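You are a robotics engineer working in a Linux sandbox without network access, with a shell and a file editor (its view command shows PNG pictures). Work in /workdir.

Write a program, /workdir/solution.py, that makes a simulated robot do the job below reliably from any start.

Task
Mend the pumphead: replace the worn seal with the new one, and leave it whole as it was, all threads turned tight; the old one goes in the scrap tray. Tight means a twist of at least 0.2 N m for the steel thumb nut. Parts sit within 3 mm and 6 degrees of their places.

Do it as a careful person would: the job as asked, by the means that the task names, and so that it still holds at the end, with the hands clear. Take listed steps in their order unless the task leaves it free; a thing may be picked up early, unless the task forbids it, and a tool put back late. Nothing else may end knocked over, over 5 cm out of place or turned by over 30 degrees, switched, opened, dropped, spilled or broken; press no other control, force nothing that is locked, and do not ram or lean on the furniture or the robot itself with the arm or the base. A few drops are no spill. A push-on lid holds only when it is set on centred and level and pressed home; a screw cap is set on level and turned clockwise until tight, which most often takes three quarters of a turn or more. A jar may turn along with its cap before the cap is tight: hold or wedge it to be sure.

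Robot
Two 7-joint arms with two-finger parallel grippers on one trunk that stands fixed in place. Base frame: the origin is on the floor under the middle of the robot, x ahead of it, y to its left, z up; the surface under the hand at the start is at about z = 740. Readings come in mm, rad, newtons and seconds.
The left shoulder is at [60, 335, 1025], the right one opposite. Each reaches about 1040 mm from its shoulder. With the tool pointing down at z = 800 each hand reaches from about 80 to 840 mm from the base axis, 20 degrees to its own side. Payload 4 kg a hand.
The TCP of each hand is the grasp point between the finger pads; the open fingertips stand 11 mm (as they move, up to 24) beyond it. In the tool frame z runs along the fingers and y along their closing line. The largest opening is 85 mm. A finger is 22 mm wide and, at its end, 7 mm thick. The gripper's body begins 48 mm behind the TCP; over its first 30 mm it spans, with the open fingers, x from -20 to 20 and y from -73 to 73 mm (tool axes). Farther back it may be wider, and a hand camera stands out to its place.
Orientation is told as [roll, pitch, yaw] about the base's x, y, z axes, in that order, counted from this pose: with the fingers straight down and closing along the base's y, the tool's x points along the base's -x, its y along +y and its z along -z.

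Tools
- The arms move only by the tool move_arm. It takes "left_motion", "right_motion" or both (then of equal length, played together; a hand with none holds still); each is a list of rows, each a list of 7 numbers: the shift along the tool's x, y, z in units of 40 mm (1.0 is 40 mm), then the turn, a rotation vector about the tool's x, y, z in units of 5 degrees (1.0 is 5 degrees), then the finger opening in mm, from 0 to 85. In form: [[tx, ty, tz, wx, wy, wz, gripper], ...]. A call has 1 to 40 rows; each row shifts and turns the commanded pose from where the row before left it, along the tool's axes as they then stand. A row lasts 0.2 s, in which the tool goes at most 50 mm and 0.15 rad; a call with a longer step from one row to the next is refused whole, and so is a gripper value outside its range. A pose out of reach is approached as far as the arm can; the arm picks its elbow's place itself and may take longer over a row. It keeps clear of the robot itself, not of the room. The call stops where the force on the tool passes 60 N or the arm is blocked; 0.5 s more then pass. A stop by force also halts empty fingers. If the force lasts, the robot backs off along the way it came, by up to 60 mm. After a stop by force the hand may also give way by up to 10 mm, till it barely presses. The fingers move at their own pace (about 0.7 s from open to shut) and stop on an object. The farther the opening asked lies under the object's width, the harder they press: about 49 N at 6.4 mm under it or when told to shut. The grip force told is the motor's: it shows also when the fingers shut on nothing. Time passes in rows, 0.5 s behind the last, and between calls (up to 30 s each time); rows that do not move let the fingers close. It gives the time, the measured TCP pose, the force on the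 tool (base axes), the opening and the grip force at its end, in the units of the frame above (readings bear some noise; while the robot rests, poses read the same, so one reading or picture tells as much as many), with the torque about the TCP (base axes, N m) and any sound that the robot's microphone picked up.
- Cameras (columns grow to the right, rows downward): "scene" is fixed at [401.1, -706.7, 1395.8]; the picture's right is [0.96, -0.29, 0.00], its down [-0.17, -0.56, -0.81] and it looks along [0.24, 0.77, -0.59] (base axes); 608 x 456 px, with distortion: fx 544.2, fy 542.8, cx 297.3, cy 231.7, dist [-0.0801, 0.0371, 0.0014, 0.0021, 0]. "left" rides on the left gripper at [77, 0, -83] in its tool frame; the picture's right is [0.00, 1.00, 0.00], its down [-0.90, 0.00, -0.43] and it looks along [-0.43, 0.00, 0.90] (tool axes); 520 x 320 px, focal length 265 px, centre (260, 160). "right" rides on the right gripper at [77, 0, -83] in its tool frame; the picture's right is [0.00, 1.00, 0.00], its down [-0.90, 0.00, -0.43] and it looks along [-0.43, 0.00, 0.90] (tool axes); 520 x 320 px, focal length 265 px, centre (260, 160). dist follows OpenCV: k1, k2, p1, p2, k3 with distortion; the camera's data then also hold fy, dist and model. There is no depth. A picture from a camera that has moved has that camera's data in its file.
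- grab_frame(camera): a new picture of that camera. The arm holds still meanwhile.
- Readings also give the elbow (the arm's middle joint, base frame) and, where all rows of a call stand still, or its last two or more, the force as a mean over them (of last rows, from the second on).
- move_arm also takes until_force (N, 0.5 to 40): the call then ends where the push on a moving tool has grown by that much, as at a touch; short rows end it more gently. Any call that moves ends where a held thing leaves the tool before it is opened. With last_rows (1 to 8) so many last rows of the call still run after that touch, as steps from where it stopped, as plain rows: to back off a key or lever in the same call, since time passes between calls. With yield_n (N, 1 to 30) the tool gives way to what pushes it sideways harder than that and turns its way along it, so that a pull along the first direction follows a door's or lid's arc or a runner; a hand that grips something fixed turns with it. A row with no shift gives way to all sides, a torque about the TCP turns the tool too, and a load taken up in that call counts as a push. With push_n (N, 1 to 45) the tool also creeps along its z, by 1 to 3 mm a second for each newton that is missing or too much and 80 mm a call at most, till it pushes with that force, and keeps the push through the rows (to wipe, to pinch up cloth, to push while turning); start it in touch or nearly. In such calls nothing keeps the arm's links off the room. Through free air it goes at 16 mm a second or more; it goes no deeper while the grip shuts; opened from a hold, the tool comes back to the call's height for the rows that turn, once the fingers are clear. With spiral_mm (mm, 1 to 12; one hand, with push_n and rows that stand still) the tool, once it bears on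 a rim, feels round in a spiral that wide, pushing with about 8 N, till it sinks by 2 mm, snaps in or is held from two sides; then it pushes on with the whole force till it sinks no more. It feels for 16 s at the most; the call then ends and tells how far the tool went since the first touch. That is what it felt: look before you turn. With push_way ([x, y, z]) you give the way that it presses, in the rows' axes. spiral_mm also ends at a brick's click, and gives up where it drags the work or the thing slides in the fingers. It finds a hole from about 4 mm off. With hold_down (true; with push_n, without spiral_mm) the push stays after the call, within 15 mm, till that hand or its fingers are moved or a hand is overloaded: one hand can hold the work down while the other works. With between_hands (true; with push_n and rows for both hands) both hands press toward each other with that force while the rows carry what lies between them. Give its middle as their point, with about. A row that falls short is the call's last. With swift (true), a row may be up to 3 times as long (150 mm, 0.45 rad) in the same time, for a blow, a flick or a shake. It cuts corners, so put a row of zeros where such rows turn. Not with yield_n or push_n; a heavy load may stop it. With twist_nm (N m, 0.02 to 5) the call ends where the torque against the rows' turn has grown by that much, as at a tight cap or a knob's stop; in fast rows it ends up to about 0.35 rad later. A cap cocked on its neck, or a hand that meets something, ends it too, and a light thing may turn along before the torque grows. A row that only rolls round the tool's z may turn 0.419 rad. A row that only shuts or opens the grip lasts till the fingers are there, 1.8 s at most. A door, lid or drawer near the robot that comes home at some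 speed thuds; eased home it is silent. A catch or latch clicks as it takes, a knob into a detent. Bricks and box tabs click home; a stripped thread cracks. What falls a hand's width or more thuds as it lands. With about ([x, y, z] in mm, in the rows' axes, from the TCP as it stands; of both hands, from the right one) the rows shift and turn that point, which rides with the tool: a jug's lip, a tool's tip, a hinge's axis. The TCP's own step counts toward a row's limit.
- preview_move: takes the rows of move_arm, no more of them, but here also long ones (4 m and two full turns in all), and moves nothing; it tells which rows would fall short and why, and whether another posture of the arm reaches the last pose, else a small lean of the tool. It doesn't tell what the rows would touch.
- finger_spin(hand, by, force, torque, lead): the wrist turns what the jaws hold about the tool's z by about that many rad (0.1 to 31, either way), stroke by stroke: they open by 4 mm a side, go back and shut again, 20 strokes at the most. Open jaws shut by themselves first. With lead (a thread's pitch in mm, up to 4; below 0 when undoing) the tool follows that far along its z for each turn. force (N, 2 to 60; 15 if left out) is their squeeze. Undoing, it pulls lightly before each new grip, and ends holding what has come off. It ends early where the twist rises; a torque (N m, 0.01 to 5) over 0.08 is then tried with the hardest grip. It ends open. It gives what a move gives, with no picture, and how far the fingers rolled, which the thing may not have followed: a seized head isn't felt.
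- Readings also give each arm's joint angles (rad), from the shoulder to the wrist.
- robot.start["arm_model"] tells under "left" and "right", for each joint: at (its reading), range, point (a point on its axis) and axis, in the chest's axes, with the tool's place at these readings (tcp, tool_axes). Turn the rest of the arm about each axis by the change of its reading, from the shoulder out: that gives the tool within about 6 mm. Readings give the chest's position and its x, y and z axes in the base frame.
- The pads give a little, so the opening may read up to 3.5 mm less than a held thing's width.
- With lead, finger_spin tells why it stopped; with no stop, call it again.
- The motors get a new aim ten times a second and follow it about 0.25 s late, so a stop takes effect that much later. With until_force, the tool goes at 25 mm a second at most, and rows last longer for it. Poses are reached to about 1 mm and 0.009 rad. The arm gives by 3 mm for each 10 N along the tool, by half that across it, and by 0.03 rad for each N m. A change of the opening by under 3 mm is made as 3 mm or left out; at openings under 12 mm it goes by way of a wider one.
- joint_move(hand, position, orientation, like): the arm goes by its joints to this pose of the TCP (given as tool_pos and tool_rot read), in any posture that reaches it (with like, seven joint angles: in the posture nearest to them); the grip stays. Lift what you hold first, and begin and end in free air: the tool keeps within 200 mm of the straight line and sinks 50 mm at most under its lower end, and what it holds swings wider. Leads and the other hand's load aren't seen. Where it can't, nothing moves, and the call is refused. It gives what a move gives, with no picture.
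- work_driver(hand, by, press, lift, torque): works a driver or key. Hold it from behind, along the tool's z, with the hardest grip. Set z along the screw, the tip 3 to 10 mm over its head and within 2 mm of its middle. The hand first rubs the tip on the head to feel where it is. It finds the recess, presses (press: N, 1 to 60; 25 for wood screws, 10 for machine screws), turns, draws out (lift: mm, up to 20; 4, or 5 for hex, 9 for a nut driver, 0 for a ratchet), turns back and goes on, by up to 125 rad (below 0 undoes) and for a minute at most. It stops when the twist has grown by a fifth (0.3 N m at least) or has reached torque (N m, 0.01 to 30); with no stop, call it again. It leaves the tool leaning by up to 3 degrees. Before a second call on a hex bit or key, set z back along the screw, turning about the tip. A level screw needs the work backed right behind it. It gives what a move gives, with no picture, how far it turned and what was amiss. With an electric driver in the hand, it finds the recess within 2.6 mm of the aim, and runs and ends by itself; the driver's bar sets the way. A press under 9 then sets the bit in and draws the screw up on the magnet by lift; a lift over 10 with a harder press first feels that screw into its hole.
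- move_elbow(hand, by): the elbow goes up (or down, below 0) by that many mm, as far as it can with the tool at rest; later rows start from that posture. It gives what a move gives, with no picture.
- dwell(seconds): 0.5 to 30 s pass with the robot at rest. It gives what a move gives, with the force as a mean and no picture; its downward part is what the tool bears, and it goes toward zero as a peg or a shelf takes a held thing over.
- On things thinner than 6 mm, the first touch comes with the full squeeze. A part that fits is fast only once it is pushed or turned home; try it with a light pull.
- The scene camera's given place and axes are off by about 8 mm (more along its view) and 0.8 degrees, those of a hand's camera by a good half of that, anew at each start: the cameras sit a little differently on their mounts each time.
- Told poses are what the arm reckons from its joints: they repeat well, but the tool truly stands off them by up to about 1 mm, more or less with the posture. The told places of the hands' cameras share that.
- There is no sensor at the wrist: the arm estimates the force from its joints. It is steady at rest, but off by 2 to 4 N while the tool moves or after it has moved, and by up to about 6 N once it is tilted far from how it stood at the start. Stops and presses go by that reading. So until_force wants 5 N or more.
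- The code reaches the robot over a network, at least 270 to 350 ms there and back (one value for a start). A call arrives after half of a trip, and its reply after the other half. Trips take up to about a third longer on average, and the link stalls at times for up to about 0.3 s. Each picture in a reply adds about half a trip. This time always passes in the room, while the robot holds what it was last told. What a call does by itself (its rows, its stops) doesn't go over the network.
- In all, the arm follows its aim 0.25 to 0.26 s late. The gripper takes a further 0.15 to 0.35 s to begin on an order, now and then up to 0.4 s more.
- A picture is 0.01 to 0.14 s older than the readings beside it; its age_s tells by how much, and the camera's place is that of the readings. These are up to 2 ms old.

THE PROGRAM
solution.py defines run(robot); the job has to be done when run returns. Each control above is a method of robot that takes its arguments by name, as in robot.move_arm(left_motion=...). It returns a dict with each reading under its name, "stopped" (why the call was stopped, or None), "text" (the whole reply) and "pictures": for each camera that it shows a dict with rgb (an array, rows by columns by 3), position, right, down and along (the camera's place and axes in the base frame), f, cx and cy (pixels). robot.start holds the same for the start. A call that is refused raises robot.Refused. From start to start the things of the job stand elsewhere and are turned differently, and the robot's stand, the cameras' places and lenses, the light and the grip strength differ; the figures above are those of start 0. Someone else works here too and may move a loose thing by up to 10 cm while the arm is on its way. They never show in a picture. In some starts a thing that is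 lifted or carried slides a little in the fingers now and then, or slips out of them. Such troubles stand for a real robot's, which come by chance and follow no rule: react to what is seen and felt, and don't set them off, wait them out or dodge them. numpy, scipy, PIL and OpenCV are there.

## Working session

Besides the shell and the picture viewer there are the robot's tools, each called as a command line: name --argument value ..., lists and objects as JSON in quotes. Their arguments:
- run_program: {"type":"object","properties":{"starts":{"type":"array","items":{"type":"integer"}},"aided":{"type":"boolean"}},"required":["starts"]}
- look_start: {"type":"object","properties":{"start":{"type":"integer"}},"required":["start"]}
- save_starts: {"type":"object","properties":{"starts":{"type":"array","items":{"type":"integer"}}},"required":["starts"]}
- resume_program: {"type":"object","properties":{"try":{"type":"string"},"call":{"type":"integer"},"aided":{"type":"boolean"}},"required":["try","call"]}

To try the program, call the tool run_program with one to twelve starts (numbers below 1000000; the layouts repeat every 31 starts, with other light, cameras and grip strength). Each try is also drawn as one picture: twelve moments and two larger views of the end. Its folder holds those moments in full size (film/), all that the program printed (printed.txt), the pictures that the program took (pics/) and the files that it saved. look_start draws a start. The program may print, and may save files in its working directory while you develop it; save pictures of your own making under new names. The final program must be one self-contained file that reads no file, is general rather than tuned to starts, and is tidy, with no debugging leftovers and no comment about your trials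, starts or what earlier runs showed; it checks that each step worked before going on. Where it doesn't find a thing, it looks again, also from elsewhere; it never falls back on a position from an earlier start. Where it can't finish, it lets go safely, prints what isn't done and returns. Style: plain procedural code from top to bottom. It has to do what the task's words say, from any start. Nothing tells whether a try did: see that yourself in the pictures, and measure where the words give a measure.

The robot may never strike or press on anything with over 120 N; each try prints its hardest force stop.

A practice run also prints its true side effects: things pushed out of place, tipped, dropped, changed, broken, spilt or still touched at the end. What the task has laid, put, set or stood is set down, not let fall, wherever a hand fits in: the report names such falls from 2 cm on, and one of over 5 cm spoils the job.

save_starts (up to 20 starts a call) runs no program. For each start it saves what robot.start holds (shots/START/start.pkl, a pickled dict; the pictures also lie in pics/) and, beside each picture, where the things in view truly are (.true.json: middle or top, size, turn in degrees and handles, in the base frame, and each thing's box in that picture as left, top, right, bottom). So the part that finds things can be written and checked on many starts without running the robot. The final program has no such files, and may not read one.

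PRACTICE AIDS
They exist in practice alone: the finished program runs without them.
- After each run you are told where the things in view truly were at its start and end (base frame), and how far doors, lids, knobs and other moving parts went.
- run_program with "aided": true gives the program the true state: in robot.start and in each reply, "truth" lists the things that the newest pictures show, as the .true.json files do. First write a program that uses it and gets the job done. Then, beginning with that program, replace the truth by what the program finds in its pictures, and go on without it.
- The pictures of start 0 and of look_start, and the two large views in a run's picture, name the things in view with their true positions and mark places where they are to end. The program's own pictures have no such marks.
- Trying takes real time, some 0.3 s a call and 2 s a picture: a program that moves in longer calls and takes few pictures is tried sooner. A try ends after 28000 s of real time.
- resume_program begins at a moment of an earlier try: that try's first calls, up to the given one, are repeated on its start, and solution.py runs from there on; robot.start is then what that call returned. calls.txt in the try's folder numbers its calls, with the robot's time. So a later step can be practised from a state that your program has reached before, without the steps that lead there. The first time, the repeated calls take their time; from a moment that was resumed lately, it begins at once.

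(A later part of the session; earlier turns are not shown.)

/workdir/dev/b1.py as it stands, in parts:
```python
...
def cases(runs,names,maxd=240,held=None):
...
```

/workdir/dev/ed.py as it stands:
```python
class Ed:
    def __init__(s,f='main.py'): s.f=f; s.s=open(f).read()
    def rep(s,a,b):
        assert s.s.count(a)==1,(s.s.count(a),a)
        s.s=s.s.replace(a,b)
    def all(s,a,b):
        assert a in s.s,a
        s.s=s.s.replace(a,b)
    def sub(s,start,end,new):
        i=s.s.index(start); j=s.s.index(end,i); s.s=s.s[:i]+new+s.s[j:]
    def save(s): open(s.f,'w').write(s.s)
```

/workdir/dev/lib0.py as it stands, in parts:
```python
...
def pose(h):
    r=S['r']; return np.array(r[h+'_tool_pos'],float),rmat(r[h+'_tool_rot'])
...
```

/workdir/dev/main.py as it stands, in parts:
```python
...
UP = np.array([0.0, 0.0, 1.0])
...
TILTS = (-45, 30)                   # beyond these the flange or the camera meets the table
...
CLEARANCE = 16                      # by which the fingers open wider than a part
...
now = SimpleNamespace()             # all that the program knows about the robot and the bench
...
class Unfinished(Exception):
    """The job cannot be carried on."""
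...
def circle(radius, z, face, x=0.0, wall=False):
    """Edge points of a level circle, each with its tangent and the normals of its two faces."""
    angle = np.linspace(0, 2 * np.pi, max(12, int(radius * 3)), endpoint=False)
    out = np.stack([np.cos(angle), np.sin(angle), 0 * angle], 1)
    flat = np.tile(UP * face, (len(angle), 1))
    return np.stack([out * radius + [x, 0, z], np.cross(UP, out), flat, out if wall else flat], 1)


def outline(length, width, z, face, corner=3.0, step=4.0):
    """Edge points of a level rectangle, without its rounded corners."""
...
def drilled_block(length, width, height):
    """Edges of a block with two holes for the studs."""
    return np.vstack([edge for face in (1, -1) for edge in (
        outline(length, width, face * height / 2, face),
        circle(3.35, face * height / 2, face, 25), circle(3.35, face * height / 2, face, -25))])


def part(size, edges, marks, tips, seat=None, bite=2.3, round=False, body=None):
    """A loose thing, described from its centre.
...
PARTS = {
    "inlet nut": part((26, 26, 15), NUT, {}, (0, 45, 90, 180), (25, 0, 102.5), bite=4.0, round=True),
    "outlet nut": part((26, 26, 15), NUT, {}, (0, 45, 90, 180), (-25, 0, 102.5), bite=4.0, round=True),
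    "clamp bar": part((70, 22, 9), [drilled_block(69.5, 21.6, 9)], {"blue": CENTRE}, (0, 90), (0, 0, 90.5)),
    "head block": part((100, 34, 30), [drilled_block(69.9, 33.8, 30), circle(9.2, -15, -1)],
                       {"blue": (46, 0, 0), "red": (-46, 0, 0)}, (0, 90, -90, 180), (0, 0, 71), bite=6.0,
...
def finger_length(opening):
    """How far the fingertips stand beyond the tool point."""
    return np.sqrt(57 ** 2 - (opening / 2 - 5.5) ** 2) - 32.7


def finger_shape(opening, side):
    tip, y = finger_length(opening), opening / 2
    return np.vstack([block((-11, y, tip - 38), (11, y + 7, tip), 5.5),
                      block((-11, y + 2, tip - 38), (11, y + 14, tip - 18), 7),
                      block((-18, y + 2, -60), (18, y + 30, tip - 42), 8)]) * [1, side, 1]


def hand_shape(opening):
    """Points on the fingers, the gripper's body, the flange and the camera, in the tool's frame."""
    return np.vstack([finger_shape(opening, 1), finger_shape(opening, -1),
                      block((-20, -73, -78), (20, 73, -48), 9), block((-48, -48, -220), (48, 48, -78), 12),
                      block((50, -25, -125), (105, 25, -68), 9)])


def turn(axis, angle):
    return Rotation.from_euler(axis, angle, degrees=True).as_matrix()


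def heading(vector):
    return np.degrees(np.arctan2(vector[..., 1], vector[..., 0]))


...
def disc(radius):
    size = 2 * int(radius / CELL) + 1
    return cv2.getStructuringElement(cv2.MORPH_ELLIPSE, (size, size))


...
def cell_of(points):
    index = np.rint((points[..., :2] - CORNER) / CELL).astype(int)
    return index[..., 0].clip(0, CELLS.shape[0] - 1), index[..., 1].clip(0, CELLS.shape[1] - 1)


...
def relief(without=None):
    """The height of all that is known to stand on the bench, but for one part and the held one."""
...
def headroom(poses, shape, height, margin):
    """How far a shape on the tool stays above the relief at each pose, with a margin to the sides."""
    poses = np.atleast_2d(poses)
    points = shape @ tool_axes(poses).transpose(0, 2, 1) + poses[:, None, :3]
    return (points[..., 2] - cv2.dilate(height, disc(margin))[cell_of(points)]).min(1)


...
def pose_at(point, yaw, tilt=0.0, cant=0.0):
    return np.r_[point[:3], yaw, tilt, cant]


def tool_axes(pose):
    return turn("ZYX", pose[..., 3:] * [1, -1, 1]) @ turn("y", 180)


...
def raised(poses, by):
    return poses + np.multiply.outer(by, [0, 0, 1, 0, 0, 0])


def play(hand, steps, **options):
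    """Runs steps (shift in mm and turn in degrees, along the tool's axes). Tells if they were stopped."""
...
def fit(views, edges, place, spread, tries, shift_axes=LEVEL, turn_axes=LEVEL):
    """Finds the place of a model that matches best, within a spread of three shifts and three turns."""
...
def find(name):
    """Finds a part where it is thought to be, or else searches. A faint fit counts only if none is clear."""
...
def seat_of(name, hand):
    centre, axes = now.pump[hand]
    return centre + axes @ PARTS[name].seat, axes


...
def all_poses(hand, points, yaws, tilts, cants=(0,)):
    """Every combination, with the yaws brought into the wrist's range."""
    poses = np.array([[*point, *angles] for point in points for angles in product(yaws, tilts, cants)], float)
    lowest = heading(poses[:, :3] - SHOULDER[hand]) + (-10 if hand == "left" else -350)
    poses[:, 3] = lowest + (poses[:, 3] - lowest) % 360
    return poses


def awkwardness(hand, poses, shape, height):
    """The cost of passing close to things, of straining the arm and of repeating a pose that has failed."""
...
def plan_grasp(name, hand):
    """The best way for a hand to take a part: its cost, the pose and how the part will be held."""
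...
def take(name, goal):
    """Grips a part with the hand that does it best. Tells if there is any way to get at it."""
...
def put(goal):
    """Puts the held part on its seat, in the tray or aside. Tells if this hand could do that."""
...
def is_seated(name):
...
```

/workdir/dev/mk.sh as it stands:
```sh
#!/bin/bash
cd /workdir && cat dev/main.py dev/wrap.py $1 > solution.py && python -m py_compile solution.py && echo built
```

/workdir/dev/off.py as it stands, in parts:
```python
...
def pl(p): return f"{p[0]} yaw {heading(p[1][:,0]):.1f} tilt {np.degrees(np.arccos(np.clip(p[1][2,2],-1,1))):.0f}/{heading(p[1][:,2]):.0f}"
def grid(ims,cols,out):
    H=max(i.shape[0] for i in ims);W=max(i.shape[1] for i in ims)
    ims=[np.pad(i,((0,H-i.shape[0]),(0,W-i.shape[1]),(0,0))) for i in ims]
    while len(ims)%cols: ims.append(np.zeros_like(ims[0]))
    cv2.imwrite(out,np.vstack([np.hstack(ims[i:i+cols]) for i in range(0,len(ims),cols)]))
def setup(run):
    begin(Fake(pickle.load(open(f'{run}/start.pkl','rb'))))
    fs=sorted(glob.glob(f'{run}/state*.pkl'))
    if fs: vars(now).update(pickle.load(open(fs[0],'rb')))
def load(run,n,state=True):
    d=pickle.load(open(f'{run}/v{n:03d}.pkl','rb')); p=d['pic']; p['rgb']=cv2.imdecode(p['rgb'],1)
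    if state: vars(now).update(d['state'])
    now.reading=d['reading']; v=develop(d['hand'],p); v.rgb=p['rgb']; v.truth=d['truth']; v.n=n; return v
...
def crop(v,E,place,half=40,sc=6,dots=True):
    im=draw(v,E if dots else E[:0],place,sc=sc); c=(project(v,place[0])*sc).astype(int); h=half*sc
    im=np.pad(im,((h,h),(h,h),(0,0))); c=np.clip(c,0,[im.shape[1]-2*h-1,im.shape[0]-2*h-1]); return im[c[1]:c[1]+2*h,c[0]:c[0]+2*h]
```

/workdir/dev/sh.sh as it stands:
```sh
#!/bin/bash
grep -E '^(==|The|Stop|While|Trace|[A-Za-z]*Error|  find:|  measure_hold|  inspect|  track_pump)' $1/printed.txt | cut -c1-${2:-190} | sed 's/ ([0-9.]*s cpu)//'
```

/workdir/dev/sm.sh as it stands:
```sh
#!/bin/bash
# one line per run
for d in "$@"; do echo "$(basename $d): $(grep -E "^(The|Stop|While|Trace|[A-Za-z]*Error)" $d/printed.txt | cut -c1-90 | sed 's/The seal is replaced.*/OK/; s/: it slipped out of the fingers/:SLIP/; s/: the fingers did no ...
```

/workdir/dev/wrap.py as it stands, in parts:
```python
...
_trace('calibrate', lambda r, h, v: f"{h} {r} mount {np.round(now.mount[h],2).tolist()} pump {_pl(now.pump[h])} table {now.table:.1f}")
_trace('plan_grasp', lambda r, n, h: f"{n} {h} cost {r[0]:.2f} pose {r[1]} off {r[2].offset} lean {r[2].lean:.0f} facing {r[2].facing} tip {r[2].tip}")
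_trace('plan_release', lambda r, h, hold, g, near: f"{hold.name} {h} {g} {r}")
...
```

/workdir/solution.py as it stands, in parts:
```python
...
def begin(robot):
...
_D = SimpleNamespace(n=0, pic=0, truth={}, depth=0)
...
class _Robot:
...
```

View /tmp/a.png

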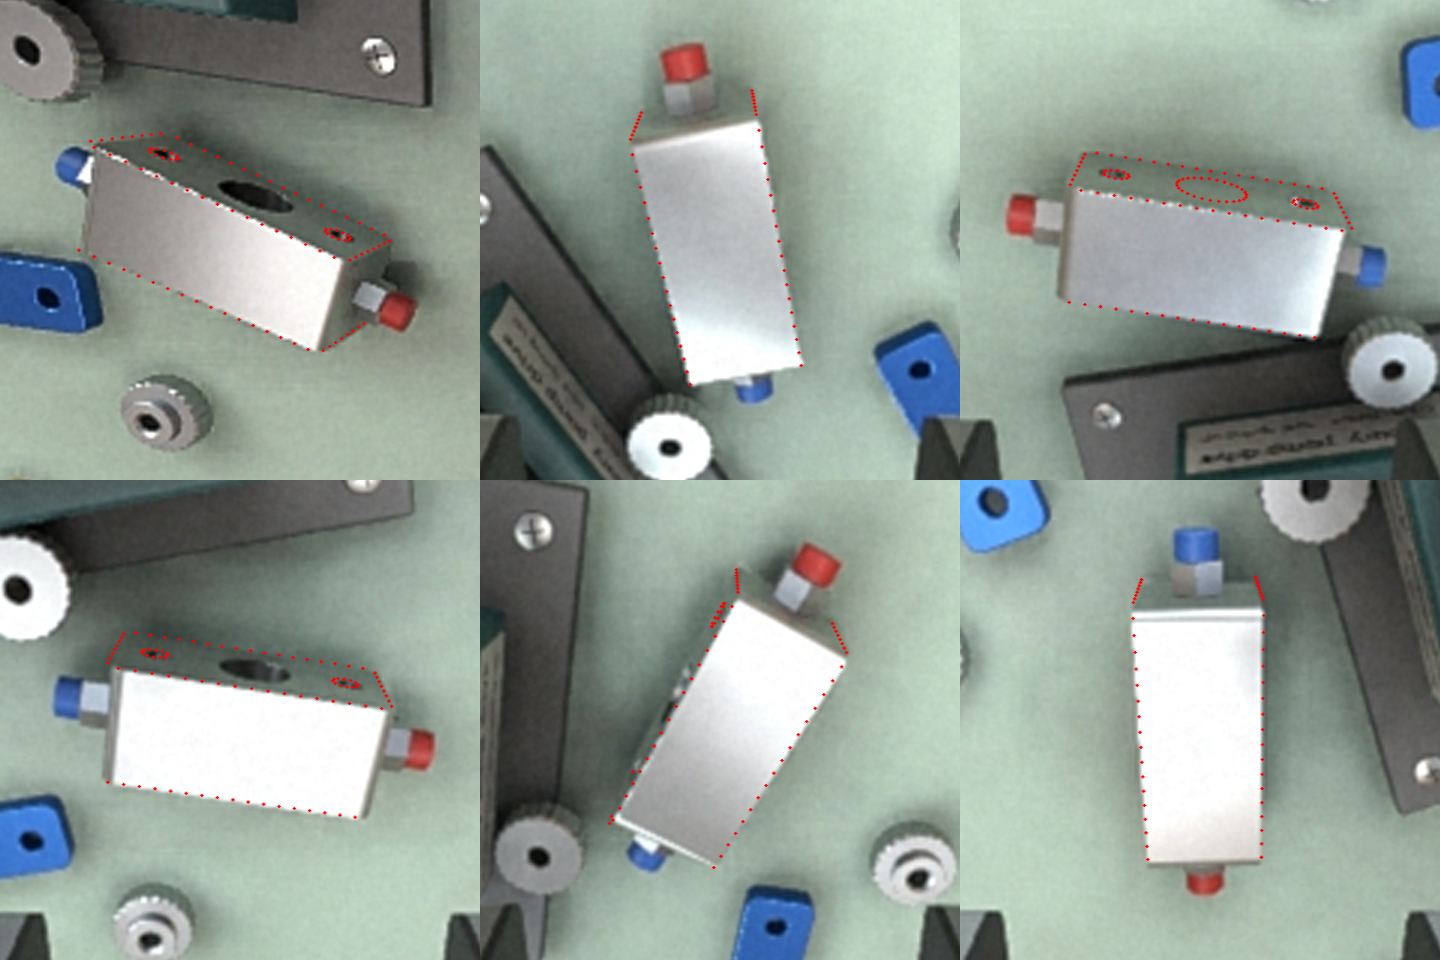

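```bash
cd /workdir; cat dev/b1.py; cat > /tmp/a.py <<'E'
import sys; sys.path.insert(0,'/workdir/dev')
from off import *
run='runs/024_start28'; setup(run)
ims=[]
def posts(l,w,h):
    return np.array([[(a*l/2,b*w/2,z),UP,(a,0,0),(0,b,0)] for a in (1,-1) for b in (1,-1) for z in np.arange(2-h/2,h/2,3)],float)
caps=[circle(4.8,z,1,wall=True)@turn('y',a).T for a in (90,-90) for z in (50,)]+[circle(4.8,43,1,wall=True)@turn('y',a).T for a in (90,-90)]
E=np.vstack([PARTS['head block'].edges,posts(69,33,30)]+caps)
V=[load(run,n) for n in (203,206,208,220,222,248)]
f=fit(V[1:],E,(np.array([549,26,757.]),turn('z',71)@turn('x',-90)),(2,2,2,3,3,3),2000); print(pl(f.place),f.gain,f.quality)
for v in V:
    g=fit([v],E,f.place,(2,2,0,0,0,1),500); print(g.gain,g.quality)
    ims.append(crop(v,E,g.place,half=75,sc=4))
grid(ims,3,'/tmp/a.png')
E
python /tmp/a.py
```

```text
# collects (view, name, true place) cases
from off import *
import os
def cases(runs,names,maxd=240,held=None):
    for run in runs:
        setup(run)
        for f in sorted(glob.glob(run+'/v*.pkl')):
            n=int(f[-7:-4]); d=pickle.load(open(f,'rb'))
            if not d['state']['mount'][d['hand']].any() or not d['truth']: continue
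            v=None
            for name in names:
                h=d['state']['hold']; ish=bool(h and h.name.split()[-1]==name.split()[-1])
                if held is not None and held!=ish: continue
                v=v or load(run,n)
                for t in trues(v,name):
                    px=project(v,t[0]); dist=np.linalg.norm(t[0]-v.eye)
                    if ish and dist>130: continue
                    if not(40<px[0]<480 and 30<px[1]<260) or dist>maxd or t[2]>2: continue
                    if not sample(v,v.clear,t[0][None])[0,0]: continue
                    if name=='worn seal' and any(o['name']=='steel head block' and o['centre'][2]>800 and np.hypot(*(np.array(o['centre'])-t[0])[:2])<10 for o in v.truth): continue
                    yield os.path.basename(run),v,name,t
if __name__=='__main__':
    runs=sorted(glob.glob('/workdir/runs/018*'))
    for name in ('inlet nut','clamp bar','head block','new seal','worn seal'):
      for held in (False,True):
        R=[]
        for run,v,_,t in cases(runs,[name],held=held):
            E=PARTS[name].edges
            a=fit([v],E,t[:2],(3,3,0,0,0,0 if PARTS[name].round else 3),500)
            b=fit([v],E,t[:2],(6,6,8,0,0,0 if PARTS[name].round else 3),4000)
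            R.append([a.quality,a.gain,np.linalg.norm(a.place[0]-t[0]),b.place[0][2]-t[0][2]])
        R=np.array(R)
        if len(R): print(name,held,len(R),'q',np.round(np.percentile(R[:,0],[0,10,50,90]),2).tolist(),'err',np.percentile(R[:,2],[50,90,100]),'dz',np.percentile(R[:,3],[0,10,50,90,100]))
[548.5  25.  757.1] yaw 70.9 tilt 90/161 0.14299531 0.3854993
0.17839265 0.30383584
0.122296676 0.32052127
0.14773157 0.39432052
0.17650868 0.38476068
0.13151063 0.29587555
0.1506357 0.4064807
```

View /tmp/a.png

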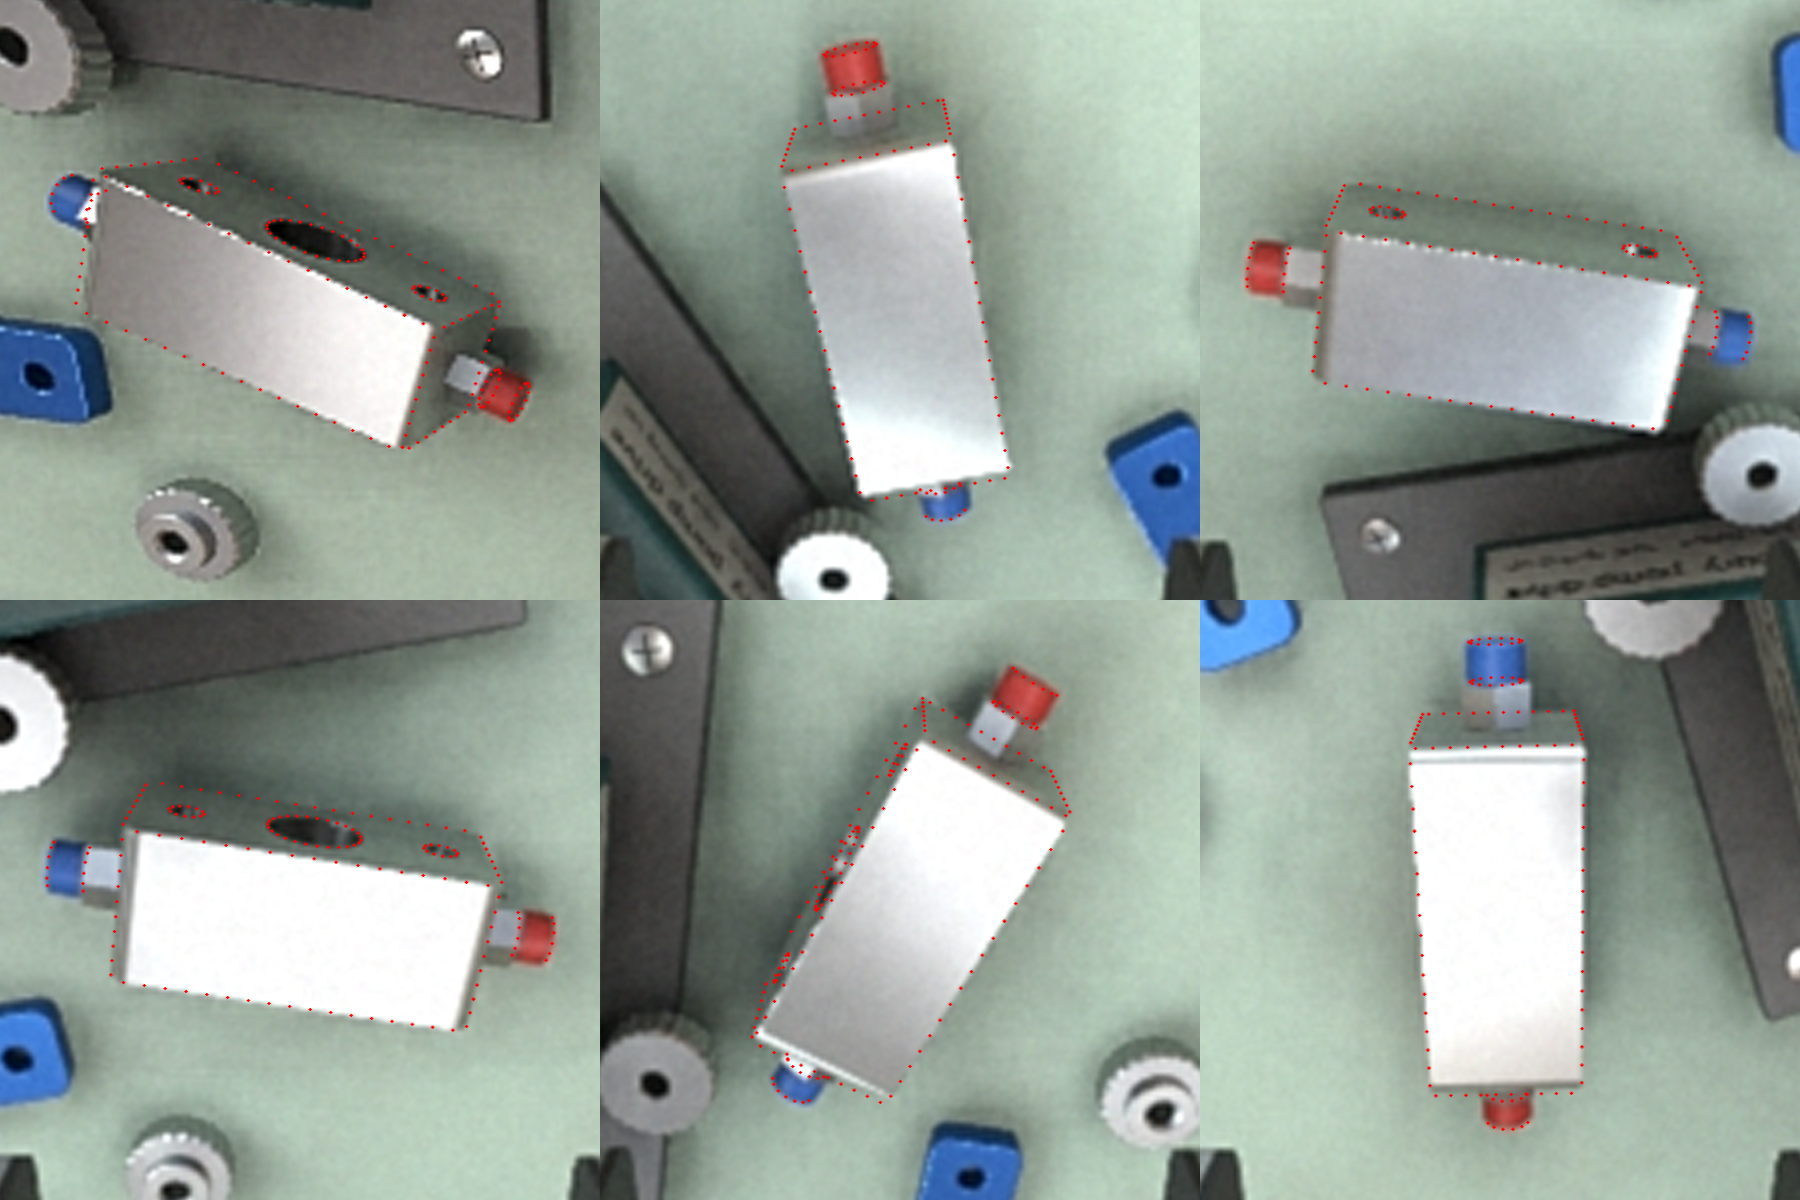

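```bash
cd /workdir; for d in runs/01[789]* runs/02[0-3]*; do grep -H -B1 "slipped out" $d/printed.txt | grep -v "^--" | sed 's#/printed.txt##; s#runs/##' | cut -c1-130 | paste - - | sed 's/j7=.*The/The/' ; done | cut -c1-200; dev/sm.sh runs/022* runs/023*
```

```text
018_start0-   [159] 401s r n=2 p=[687.2 -74.7 886.4] r=[0.1 0.  9.9] The outlet nut: it slipped out of the fingers.
018_start22-   [200] 475s r n=5 p=[519.3   0.5 823.2] r=[  0.2   0.  -90.3] The head block: it slipped out of the fingers.
019_start0-   [199] 531s r n=8 p=[686.7 -48.6 867. ] r=[ -0.1   0.  -89.9] The head block: it slipped out of the fingers.
019_start22-   [103] 326s r n=5 p=[589.9 -69.9 885.8] r=[-0.1  0.3 15. ] The inlet nut: it slipped out of the fingers.
019_start22-   [197] 543s r n=10 p=[686.6 -99.  888.4] r=[  0.    0.1 -90.1] The head block: it slipped out of the fingers.
021_start0-   [291] 705s r n=15 p=[590.8 -80.3 860.2] r=[  0.2   0.2 -39.7] The outlet nut: it slipped out of the fingers.
021_start10-   [253] 606s r n=15 p=[489.4 -98.8 886.7] r=[  0.    0.2 -88.8] The head block: it slipped out of the fingers.
021_start13-   [193] 495s r n=8 p=[ 639.6 -100.1  868.6] r=[  0.2   0.2 -89.9] The head block: it slipped out of the fingers.
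021_start19-   [257] 685s r n=15 p=[ 509.6 -132.8  807.5] r=[  0.2  -0.1 -90.4] The head block: it slipped out of the fingers.
021_start25-   [258] 660s r n=18 p=[519.  117.1 882.6] r=[ -0.1   0.1 -63.7] The new seal: it slipped out of the fingers.
021_start6-   [173] 484s r n=5 p=[ 540.3 -139.7  810. ] r=[0.  0.1 0. ] The outlet nut: it slipped out of the fingers.
021_start6-   [308] 1068s r n=15 p=[549.9 -19.3 875.9] r=[ -0.1  -0.1 -79.9] The new seal: it slipped out of the fingers.
021_start6-   [317] 1090s r n=15 p=[549.9 -18.4 803. ] r=[  -0.1    0.  -150.5] The new seal: it slipped out of the fingers.
023_start21-   [177] 477s r n=4 p=[637.4 -49.2 882.8] r=[  0.    0.  -89.7] The clamp bar: it slipped out of the fingers.
023_start23-   [162] 473s r n=2 p=[ 589.8 -140.5  798.1] r=[-0.1  0.2 -0.1] The outlet nut: it slipped out of the fingers.bash: dev/sm.sh: Permission denied
```

```bash
cd /workdir/dev; cp main.py main_v4.py; cat > /tmp/e.py <<'E'
from ed import Ed
e=Ed()
e.rep('''is (x, y, z, yaw, tilt, cant): the tilt turns it about the closing line of the fingers, and the cant
lifts one finger above the other.
''','''is (x, y, z, yaw, tilt), where the tilt turns it about the closing line of the fingers.
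''')
e.rep("1030.0, 60.0 * side, 0, 0])","1030.0, 60.0 * side, 0])")
e.rep("CLEARANCE = 16 ","CLEARANCE = 15 ")
e.sub("def drilled_block","def part(",'''def drilled_block(length, width, height):
    """Edges of a block with two holes for the studs."""
    uprights = [[(x * (length - 1) / 2, y * (width - 1) / 2, z), UP, (x, 0, 0), (0, y, 0)]
                for x in (1, -1) for y in (1, -1) for z in np.arange(3 - height / 2, height / 2, 4)]
    return np.vstack([uprights] + [edge for face in (1, -1) for edge in (
        outline(length, width, face * height / 2, face),
        circle(3.35, face * height / 2, face, 25), circle(3.35, face * height / 2, face, -25))])


''')
e.rep('''PARTS = {
''','''PORTS = [circle(4.8, out, 1, wall=True) @ turn("y", way) for way in (90, -90) for out in (43, 50)]
PARTS = {
''')
e.rep("[drilled_block(69.9, 33.8, 30), circle(9.2, -15, -1)],","[drilled_block(69.9, 33.8, 30), circle(9.2, -15, -1), *PORTS],")
# move the small angle helpers to the top of the section
i=e.s.index("def turn(axis"); j=e.s.index("# ---------------------------------------------------------------- the map of the bench")
helpers=e.s[i:j]; e.s=e.s[:i]+e.s[j:]
e.rep("def circle(radius",helpers+"def circle(radius")
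e.rep('''def pose_at(point, yaw, tilt=0.0, cant=0.0):
    return np.r_[point[:3], yaw, tilt, cant]''','''def pose_at(point, yaw, tilt=0.0):
    return np.r_[point[:3], yaw, tilt]''')
e.rep('''turn("ZYX", pose[..., 3:] * [1, -1, 1]) @''','''turn("ZY", pose[..., 3:] * [1, -1]) @''')
e.rep("    yaw, pitch, cant = ","    yaw, pitch, _ = ")
e.rep("-pitch, cant)","-pitch)")
e.rep("((0, 0), (0, 4))","((0, 0), (0, 3))")
e.rep("np.multiply.outer(by, [0, 0, 1, 0, 0, 0])","np.multiply.outer(by, [0, 0, 1, 0, 0])")
e.rep('''turn("YZX", [hold.lean + 180, hold.facing, hold.tip])''','''turn("YZ", [hold.lean + 180, hold.facing])''')
e.rep('''    height, cells = relief(name), cell_of(points)
''','''    height, cells = relief(name), cell_of(points)
    solid = cv2.erode(height, disc(10 if PARTS[name].round else 16))  # a block knocks small parts away
''')
e.rep("(points[:, 2] - cv2.erode(height, disc(10))[cells]).min() > -slack","(points[:, 2] - solid[cells]).min() > -slack")
e.rep("def all_poses(hand, points, yaws, tilts, cants=(0,)):","def all_poses(hand, points, yaws, tilts):")
e.rep("product(yaws, tilts, cants)","product(yaws, tilts)")
e.sub("def plan_grasp","def free_spots",'''def plan_grasp(name, hand):
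    """The best way for a hand to take a part: its cost, the pose and how the part will be held.

    A block that has toppled is taken high up by its ends, so that tilting the tool turns it back.
    """
    thing = PARTS[name]
    centre, axes = seat_of(name, hand) if is_seated(name) else now.place[name]
    width, height, bite, facing = *thing.size[1:], thing.bite, 0
    if thing.round and abs(axes[2, 2]) > 0.98:
        yaws = heading(now.pump[hand][1][:, 0]) + np.arange(0, 360, 10)
    elif thing.round:
        yaws = heading(axes[:, 2]) + np.array([0, 180])
    else:
        if axes[2, 2] < 0.8 and abs(axes[2, 0]) < 0.4:
            width, height, bite, facing = BLOCK_LENGTH, width, 9 - width / 2, 90
        across = axes @ turn("z", -facing)[:, 1]
        yaws = heading(across) + np.array([90, 270])
    length = finger_length(width)
    poses = np.tile(all_poses(hand, [centre], yaws, (0, 10, 20, 30, -10, -20, -30, -45)), (3, 1))
    tool = tool_axes(poses)
    aside = np.repeat([0, 5, -5], len(poses) // 3)
    poses[:, :3] -= tool[:, :, 2] * (length - bite) + tool[:, :, 0] * aside[:, None]

    shape = np.vstack([hand_shape(width + CLEARANCE), finger_shape(width, 1), finger_shape(width, -1)])
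    others = relief(name)
    rise = np.maximum(0, 1.5 - headroom(poses, shape, others, 2))
    poses = raised(poses, rise)
    offset = np.einsum("nij,ni->nj", tool, centre - poses[:, :3])
    short = offset[:, 2] - length
    lean = np.degrees(np.arctan2(-tool[:, :, 0] @ axes[:, 2], -tool[:, :, 2] @ axes[:, 2]))
    misses = (short > height / 2 - 2) | (abs(offset[:, 0]) > 7)
    cost = (awkwardness(hand, poses, shape, others) + rise + abs(offset[:, 0]) / 4 + abs(lean) / 10
            + abs(lean - lean.clip(*TILTS)) / 2 + 5 * np.maximum(0, short + min(0, bite)) + 1000 * misses)
    best = cost.argmin()
    if not thing.round and tool[best, :, 1] @ across < 0:
        facing += 180
    hold = SimpleNamespace(name=name, width=width, offset=offset[best], lean=lean[best], facing=facing)
    return cost[best], poses[best], hold


''')
e.rep("NUT_WIDTH = 26\n","NUT_WIDTH = 26\nBLOCK_LENGTH = 70                   # of the clamp bar, and of the head block between its ports\n")
e.rep("    yaws, cants = heading(now.pump[hand][1][:, 0]) + np.arange(0, 360, 15), [0]","    yaws = heading(now.pump[hand][1][:, 0]) + np.arange(0, 360, 15)")
e.rep("if abs(hold.lean) > 15 or hold.tip:","if abs(hold.lean) > 15 or hold.facing % 180:")
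e.rep('''        if hold.tip:
            cants = [np.sign(hold.tip) * (57 if hold.facing else -57)]
''','')
e.rep("all_poses(hand, points, yaws, tilts, cants)","all_poses(hand, points, yaws, tilts)")
e.rep('''    most = 3 if goal == "seat" else 19 if hold.tip else 8
    cost += awkwardness(hand, poses, shape, height) + rise + 1000 * (rise > most)''','''    cost += awkwardness(hand, poses, shape, height) + rise + 1000 * (rise > (3 if goal == "seat" else 8))''')
e.rep("past=0 if now.hold.tip else 10","past=10")
e.rep('''    if hold.tip:
        play(hand, np.tile([0, 0, -5, 0, 0, 0], (8, 1)))
    elif abs(hold.lean - pose[4]) < 10:''','''    if abs(hold.lean - pose[4]) < 10:''')
e.rep("lean=0.0, facing=0, tip=0)","lean=0.0, facing=0)")
e.rep('''def bring(name, goal):''','''def make_room(name):
    """Moves the nearest loose part away from one that the fingers cannot get at."""
    def distance(other):
        return np.linalg.norm(now.place[other][0] - now.place[name][0])

    loose = [other for other in PARTS if other not in (name, "worn seal", "scrap tray") and not is_seated(other)]
    for other in sorted(loose, key=distance):
        if distance(other) < 80:
            find(other)
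            if distance(other) >= 80 or (take(other, "aside") and put("aside")):
                return
    raise Unfinished(f"the {name} lies where the fingers cannot take it")


def bring(name, goal):''')
e.rep('''                raise Unfinished(f"the {name} lies where the fingers cannot take it")
            set_down = put(goal)''','''                make_room(name)
                continue
            set_down = put(goal)''')
e.save()
E
PYTHONPATH=. python /tmp/e.py; grep -n "cant\|\.tip\b" main.py; sed -i 's/ tip {r\[2\].tip}//' wrap.py; chmod +x sm.sh; python -c "import main"
```

```text
(no output)
```

```bash
cd /workdir/dev; cat > /tmp/b.py <<'E'
import sys; sys.path.insert(0,'/workdir/dev')
from b1 import *
import main_v4 as O
from multiprocessing import Pool
def one(run):
    out=[]
    for name in ('clamp bar','head block'):
      for held in (False,True):
        for r,v,_,t in cases([run],[name],held=held):
            row=[]
            for E in (O.PARTS[name].edges,PARTS[name].edges):
                a=fit([v],E,t[:2],(3,3,0,0,0,3),500)
                d=t[1].T@(a.place[0]-t[0])
                row+=[a.quality,a.gain,d[0],d[1]]
            out.append((name,held,row))
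    return out
runs=sorted(glob.glob('/workdir/runs/023*'))
with Pool(4) as p: R=sum(p.map(one,runs),[])
np.set_printoptions(precision=2)
for name in ('clamp bar','head block'):
  for held in (False,True):
    A=np.array([r for n,h,r in R if n==name and h==held])
    print(name,held,len(A))
    for k in (0,4): print('   q',np.percentile(A[:,k],[0,5,50]),'g',np.percentile(A[:,k+1],[0,5,50]),'sd',A[:,k+2:k+4].std(0),'max',abs(A[:,k+2:k+4]).max(0))
    print('   diff sd',(A[:,2:4]-A[:,6:8]).std(0),abs(A[:,2:4]-A[:,6:8]).max(0))
E
nproc; time python /tmp/b.py; grep -n "DRILL" -A14 ../runs/024_start24/printed.txt | tail -16 | cut -c1-150;  grep -n "DRILL" -A8 ../runs/024_start29/printed.txt | tail -10 | cut -c1-150; grep -n "DRILL" -A8 ../runs/024_start27/printed.txt | tail -10 | cut -c1-150
```

```text
2
clamp bar False 139
   q [0.08 0.12 0.28] g [0.06 0.06 0.19] sd [1.14 0.71] max [3.47 2.08]
   q [0.09 0.13 0.26] g [0.05 0.07 0.18] sd [1.08 0.7 ] max [3.36 1.77]
   diff sd [0.85 0.11] [4.88 1.02]
clamp bar True 15
   q [0.32 0.41 0.51] g [0.13 0.14 0.18] sd [1.21 0.6 ] max [2.48 1.14]
   q [0.32 0.41 0.52] g [0.12 0.14 0.18] sd [1.21 0.62] max [2.52 1.22]
   diff sd [0.04 0.05] [0.09 0.11]
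head block False 175
   q [0.04 0.13 0.22] g [0.03 0.05 0.11] sd [1.27 0.65] max [4.8  3.13]
   q [0.09 0.19 0.28] g [0.03 0.04 0.11] sd [0.89 0.65] max [3.65 3.75]
   diff sd [1.07 0.13] [6.3  0.83]
head block True 16
   q [0.29 0.36 0.49] g [0.08 0.11 0.15] sd [1.02 0.66] max [1.97 1.37]
   q [0.25 0.3  0.36] g [0.06 0.09 0.12] sd [1.06 0.74] max [2.12 2.02]
   diff sd [0.11 0.17] [0.27 0.69]
--
466:DRILL drop ('head block', 'seat') at [593.8  -0.8 889.1] pump [637.6  50.2 739.2]
467-   [269] 692s r n=3 p=[593.6  -0.9 889.6] r=[ -0.2  -0.1 -89.7] j7=0.85 F=[ 1.2 -0.5  0. ] Tz=-0.12 o=46.5 g=0.0   
468-   [270] 694s r n=2 p=[593.5  -1.  889.5] r=[ -0.2  -0.1 -89.7] j7=0.85 F=[ 1.  -0.5 -0.1] Tz=-0.13 o=0.0 g=34.2   
469-   [271] 696s r n=4 p=[637.   49.7 887.9] r=[ -0.2   0.1 -90.2] j7=0.90 F=[ 0.2  0.7 -1.6] Tz=-0.13 o=0.0 g=34.7   
470-The head block: it slipped out of the fingers.
471-   [272] 700s r n=17 p=[ 448.  -460.8 1029.5] r=[  0.5   0.  -60. ] j7=2.25 F=[2.2 1.3 0.8] Tz=-0.04 o=0.0 g=35.0   
472-   [273] 704s l n=14 p=[637.2  50.5 945.7] r=[-0.1  0.1 56. ] j7=1.80 F=[-1.5  1.3 -2.7] Tz=-0.18 o=60.7 g=0.1   
473-   [274] picture left
474-  fit: spread (0.3, 0.3, 0, 0, 0, 0.2) q=0.34 g=0.251 [639.1  49.4 739.2] yaw 90.2 tilt 0/0 (0.0s cpu)
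475-  fit: spread (8, 8, 0, 0, 0, 6) q=0.34 g=0.250 [639.2  49.4 739.2] yaw 90.2 tilt 0/0 (0.2s cpu)
476-  track_pump: [639.5  50.1 739.2] yaw 90.0 tilt 0/0 TRUE [([639.0, 50.0, 789.0], -90.0)] (0.2s cpu)
477-  identify: head block points 1 q=0.01 g=0.054 [602.7  44.3 810.7] yaw -90.4 tilt 90/180; q=0.05 g=0.048 [604.3  43.7 804.8] yaw -93.5 tilt 90/177
478-   [275] 722s l n=10 p=[636.6  49.4 918.2] r=[ -0.2   0.1 -10.9] j7=2.89 F=[ 0.3  0.5 -1.4] Tz=-0.07 o=85.1 g=0.0   
479-   [276] picture left
480-  identify: head block points 1 q=0.02 g=0.098 [599.9  68.4 807. ] yaw -91.5 tilt 90/-2; q=0.02 g=0.088 [601.7  66.7 790.4] yaw -92.2 tilt 90/-2; 
--
464:DRILL drop ('head block', 'seat') at [672.1 -18.6 888.6] pump [688.9  -0.3 739.6]
465-   [269] 739s r n=3 p=[672.5 -18.4 889.6] r=[  0.    0.2 -95.8] j7=0.82 F=[-1.1  0.5 -0.2] Tz=-0.02 o=46.4 g=0.1   
466-   [270] 741s r n=2 p=[672.4 -18.4 889.4] r=[  0.    0.2 -95.8] j7=0.82 F=[-1.   0.6 -0.2] Tz=-0.01 o=0.0 g=32.9   
467-   [271] 742s r n=2 p=[688.8  -0.6 890. ] r=[  0.   -0.1 -89.5] j7=1.03 F=[-1.3  0.1  0.2] Tz=-0.13 o=0.0 g=33.3   
468-The head block: it slipped out of the fingers.
469-   [272] 744s r n=2 p=[676.2  -7.  947.5] r=[  0.1   0.  -94.4] j7=0.96 F=[-0.3 -0.4  0. ] Tz=-0.17 o=60.0 g=0.0   
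470-   [273] picture right
471-  fit: spread (0.3, 0.3, 0, 0, 0, 0.2) q=0.41 g=0.300 [688.7  -0.1 739.6] yaw 90.3 tilt 0/0 (0.0s cpu)
472-  fit: spread (8, 8, 0, 0, 0, 6) q=0.41 g=0.299 [688.7  -0.1 739.6] yaw 90.3 tilt 0/0 (0.3s cpu)
--
563:DRILL drop ('head block', 'seat') at [636.6  48.6 889.3] pump [637.5  50.3 739.2]
564-   [308] 1080s r n=3 p=[636.7  48.7 888.9] r=[ -0.1   0.1 -90. ] j7=0.86 F=[ 0.  -1.3  1.8] Tz=0.1 o=46.5 g=0.1   
565-   [309] 1082s r n=2 p=[636.7  48.7 888.9] r=[ -0.1   0.1 -90. ] j7=0.86 F=[-0.1 -1.3  1.9] Tz=0.08 o=0.0 g=33.8   
566-   [310] 1082s r n=1 p=[636.7  50.1 887.9] r=[ -0.1   0.  -90. ] j7=0.86 F=[-0.2 -2.   1.6] Tz=0.07 o=0.0 g=33.5   
567-The head block: it slipped out of the fingers.
568-   [311] 1087s r n=17 p=[ 450.3 -460.5 1028.6] r=[  0.4   0.1 -59.7] j7=2.12 F=[-2.1  1.8  1.3] Tz=0.14 o=0.0 g=33.9   
569-   [312] 1091s l n=14 p=[638.5  50.7 945.8] r=[ 0.1  0.  56.4] j7=1.77 F=[-0.4  1.4  0.3] Tz=0.02 o=60.5 g=0.0   
570-   [313] picture left
571-  fit: spread (0.3, 0.3, 0, 0, 0, 0.2) q=0.36 g=0.281 [636.1  48.6 739.2] yaw 89.7 tilt 0/0 (0.0s cpu)
real	0m43.891s
user	1m23.072s
sys	0m1.108s
```

```bash
cd /workdir; cat > dev/mkres.py <<'E'
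# usage: mkres.py run call 'python statements'  -> builds solution.py that resumes with the saved state
import sys,pickle,base64,zlib,subprocess,glob
import numpy as np
sys.path.insert(0,'/workdir/dev')
run,call,body=sys.argv[1],int(sys.argv[2]),sys.argv[3]
f=[f for f in sorted(glob.glob(f'/workdir/runs/{run}/state*.pkl')) if int(f[-7:-4])<=call][-1]
st=pickle.load(open(f,'rb'))
if int(f[-7:-4])!=call:
    st.update(pickle.load(open(f'/workdir/runs/{run}/v{call:03d}.pkl','rb'))['state'])
st['failed']=[p[:5] for p in st['failed']]
blob=base64.b64encode(zlib.compress(pickle.dumps(st))).decode()
open('/tmp/res.py','w').write((open(sys.argv[4]).read() if len(sys.argv)>4 else '')+f'''
import base64 as _b, zlib as _z
_STEPS=[("inlet nut", "aside"), ("outlet nut", "aside"), ("clamp bar", "aside"), ("head block", "aside"), ("worn seal", "tray"), ("new seal", "seat"), ("head block", "seat"), ("clamp bar", "seat"), ("outlet nut", "seat"), ("inlet nut", "seat")]
def _resume(robot):
    begin(_Robot.first) if hasattr(_Robot, 'first') else None
    vars(now).update(_pk.loads(_z.decompress(_b.b64decode("{blob}"))))
    now.robot, now.reading, now.random = robot, robot.start, np.random.default_rng(1)
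    _D.n = {call}; _D.last = set()
'''+''.join('    '+l+'\n' for l in body.split('\n')))
subprocess.run(['/workdir/dev/mk.sh','/tmp/res.py'])
E
dev/sh.sh runs/024_start27 150 | tail -22; grep -n "picture" runs/024_start27/printed.txt | tail -3; grep -n -E "picture|find:" runs/024_start24/printed.txt | sed -n '/\[274\]/,$p' | head -12 | cut -c1-150; grep -n -E "picture|find:" runs/024_start29/printed.txt | sed -n '/\[273\]/,$p' | head -12 | cut -c1-150
```

```text
  inspect: new seal q=0.62 g=0.378 [555.3 109.5 742.7] yaw -0.5 tilt 0/0 from [555.3 109.9 742.6]
  find: new seal [555.3 109.5 742.7] yaw -0.5 tilt 0/0 TRUE [557. 110. 744.] yaw 117.0 tilt 0 err [-1.7 -0.5 -1.3]
  measure_hold: new seal off [-1.1  0.  22.2] lean 0.0 TRUE [637.  50. 863.] yaw 112.0 tilt 0 err [-1.5  0.6 -3.1]
  track_pump: [636.5  49.  739.2] yaw 89.7 tilt 0/0 TRUE [([638.0, 51.0, 789.0], -90.0)]
  track_pump: [636.5  49.  739.2] yaw 89.7 tilt 0/0 TRUE [([638.0, 51.0, 789.0], -90.0)]
  find: new seal [636.2  48.7 807.7] yaw 89.7 tilt 0/0 TRUE [638.  50. 808.] yaw 112.0 tilt 0 err [-1.8 -1.3 -0.3]
== head block -> seat at call 298, 1051s
  find: head block [ 551.3 -111.   754.2] yaw 90.1 tilt 0/0 TRUE [ 552. -111.  755.] yaw -90.0 tilt 0 err [-0.7 -0.  -0.8]
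The head block: it slipped out of the fingers.
  track_pump: [636.5  49.  739.2] yaw 89.7 tilt 0/0 TRUE [([638.0, 50.0, 789.0], -89.0)]
  inspect: head block None from [632.9  47.8 828.9]
  inspect: head block None from [634.   48.1 817.1]
  inspect: head block q=0.57 g=0.233 [636.6  49.  810.9] yaw 89.5 tilt 0/0 from [648.9  45.1 837.8]
  find: head block [636.6  49.  810.9] yaw 89.5 tilt 0/0 TRUE [638.  50. 811.] yaw -90.0 tilt 0 err [-1.4 -1.  -0.1]
  measure_hold: head block off [-0.3 -0.  17.1] lean 0.0 TRUE [637.  50. 872.] yaw -90.0 tilt 0 err [-0.7 -1.  -1. ]
  track_pump: [636.5  49.  739.2] yaw 89.7 tilt 0/0 TRUE [([638.0, 50.0, 789.0], -89.0)]
  track_pump: [636.5  49.  739.2] yaw 89.7 tilt 0/0 TRUE [([638.0, 50.0, 789.0], -89.0)]
  find: head block [636.1  49.  810.2] yaw 89.4 tilt 0/0 TRUE [638.  50. 811.] yaw -90.0 tilt 0 err [-1.9 -1.  -0.8]
== clamp bar -> seat at call 342, 1320s
  inspect: clamp bar q=0.40 g=0.196 [548.4  -7.8 750.5] yaw 152.6 tilt 90/63 from [549.   -9.  746.6]
  find: clamp bar [548.4  -7.8 750.5] yaw 152.6 tilt 90/63 TRUE [549.  -8. 751.] yaw 152.0 tilt 90 err [-0.6  0.2 -0.5]
Stopped: the clamp bar lies where the fingers cannot take it. Not done: clamp bar (seat), outlet nut (seat), inlet nut (seat).
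638:   [342] picture left
647:   [345] picture right
651:   [347] picture right
473:   [274] picture left
479:   [276] picture left
482:   [278] picture left
486:   [281] picture right
489:   [283] picture right
497:   [286] picture right
499:   [288] picture right
506:   [291] picture left
509:   [293] picture left
512:   [295] picture left
515:   [297] picture left
521:   [299] picture left
470:   [273] picture right
475:   [275] picture right
478:   [277] picture right
481:   [279] picture right
483:   [281] picture right
487:   [284] picture left
489:   [286] picture left
493:   [289] picture right
496:   [291] picture right
500:   [294] picture left
503:   [296] picture left
507:   [299] picture right
```

```bash
cd /workdir; python dev/mkres.py 024_start27 342 'bring("clamp bar","seat")'
```

```text
built
```

resume_program --try "runs/024_start27" --call 342 --aided true

```text
start 27: the program ran to its end; ended at 1442 s after 47 calls; force stops 0; side effects: none; picture: runs/025_start27/film.png
truly, at the start (base frame, mm): wash housing middle [638.0, 50.0, 789.0], turned -90.0 degrees; seal middle [492.0, 158.0, 744.0], turned 138.0 degrees; steel head block middle [638.0, 50.0, 811.0], turned -90.0 degrees; clamp bar middle [638.0, 50.0, 830.0], turned -90.0 degrees; steel thumb nut middle [638.0, 75.0, 842.0], turned -90.0 degrees; steel thumb nut middle [638.0, 25.0, 842.0], turned -90.0 degrees; scrap top [717.0, -100.0, 744.0], turned -95.0 degrees; dark parts board middle [594.0, 288.0, 746.0], turned -83.0 degrees; scrap tray middle [717.0, -100.0, 751.0], turned -95.0 degrees; pump leaflet middle [865.0, 203.0, 873.0], turned -76.0 degrees
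truly, at the end (base frame, mm): wash housing middle [638.0, 50.0, 789.0], turned -89.0 degrees; steel head block middle [638.0, 50.0, 811.0], turned -90.0 degrees; clamp bar middle [638.0, 51.0, 831.0], turned -90.0 degrees; steel thumb nut middle [547.0, 133.0, 747.0], turned 114.0 degrees; steel thumb nut middle [554.0, 22.0, 747.0], turned 148.0 degrees; worn seal middle [717.0, -99.0, 748.0], turned -66.0 degrees; scrap top [717.0, -100.0, 744.0], turned -95.0 degrees; scrap tray middle [717.0, -100.0, 751.0], turned -95.0 degrees; pump leaflet middle [865.0, 203.0, 873.0], turned -76.0 degrees; dark parts board middle [594.0, 288.0, 746.0], turned -83.0 degrees; manifold lid middle [638.0, -760.0, 768.0], turned -180.0 degrees
                                                                                                                                                                                                                                                                                                                                                                                                                                                                                                                                                                                                                                                                                                                                                                                                                                                                                                                                                                                                                                                                                                                                                                                                                                                                                                                                                                                                                                                                                                                                                                                                                                                                                                                      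                                                                                                                                                                                                                                                                                                                                                                                                                                                                                                                                                                                                                                                                                                                                                                                                                                                                            .
```

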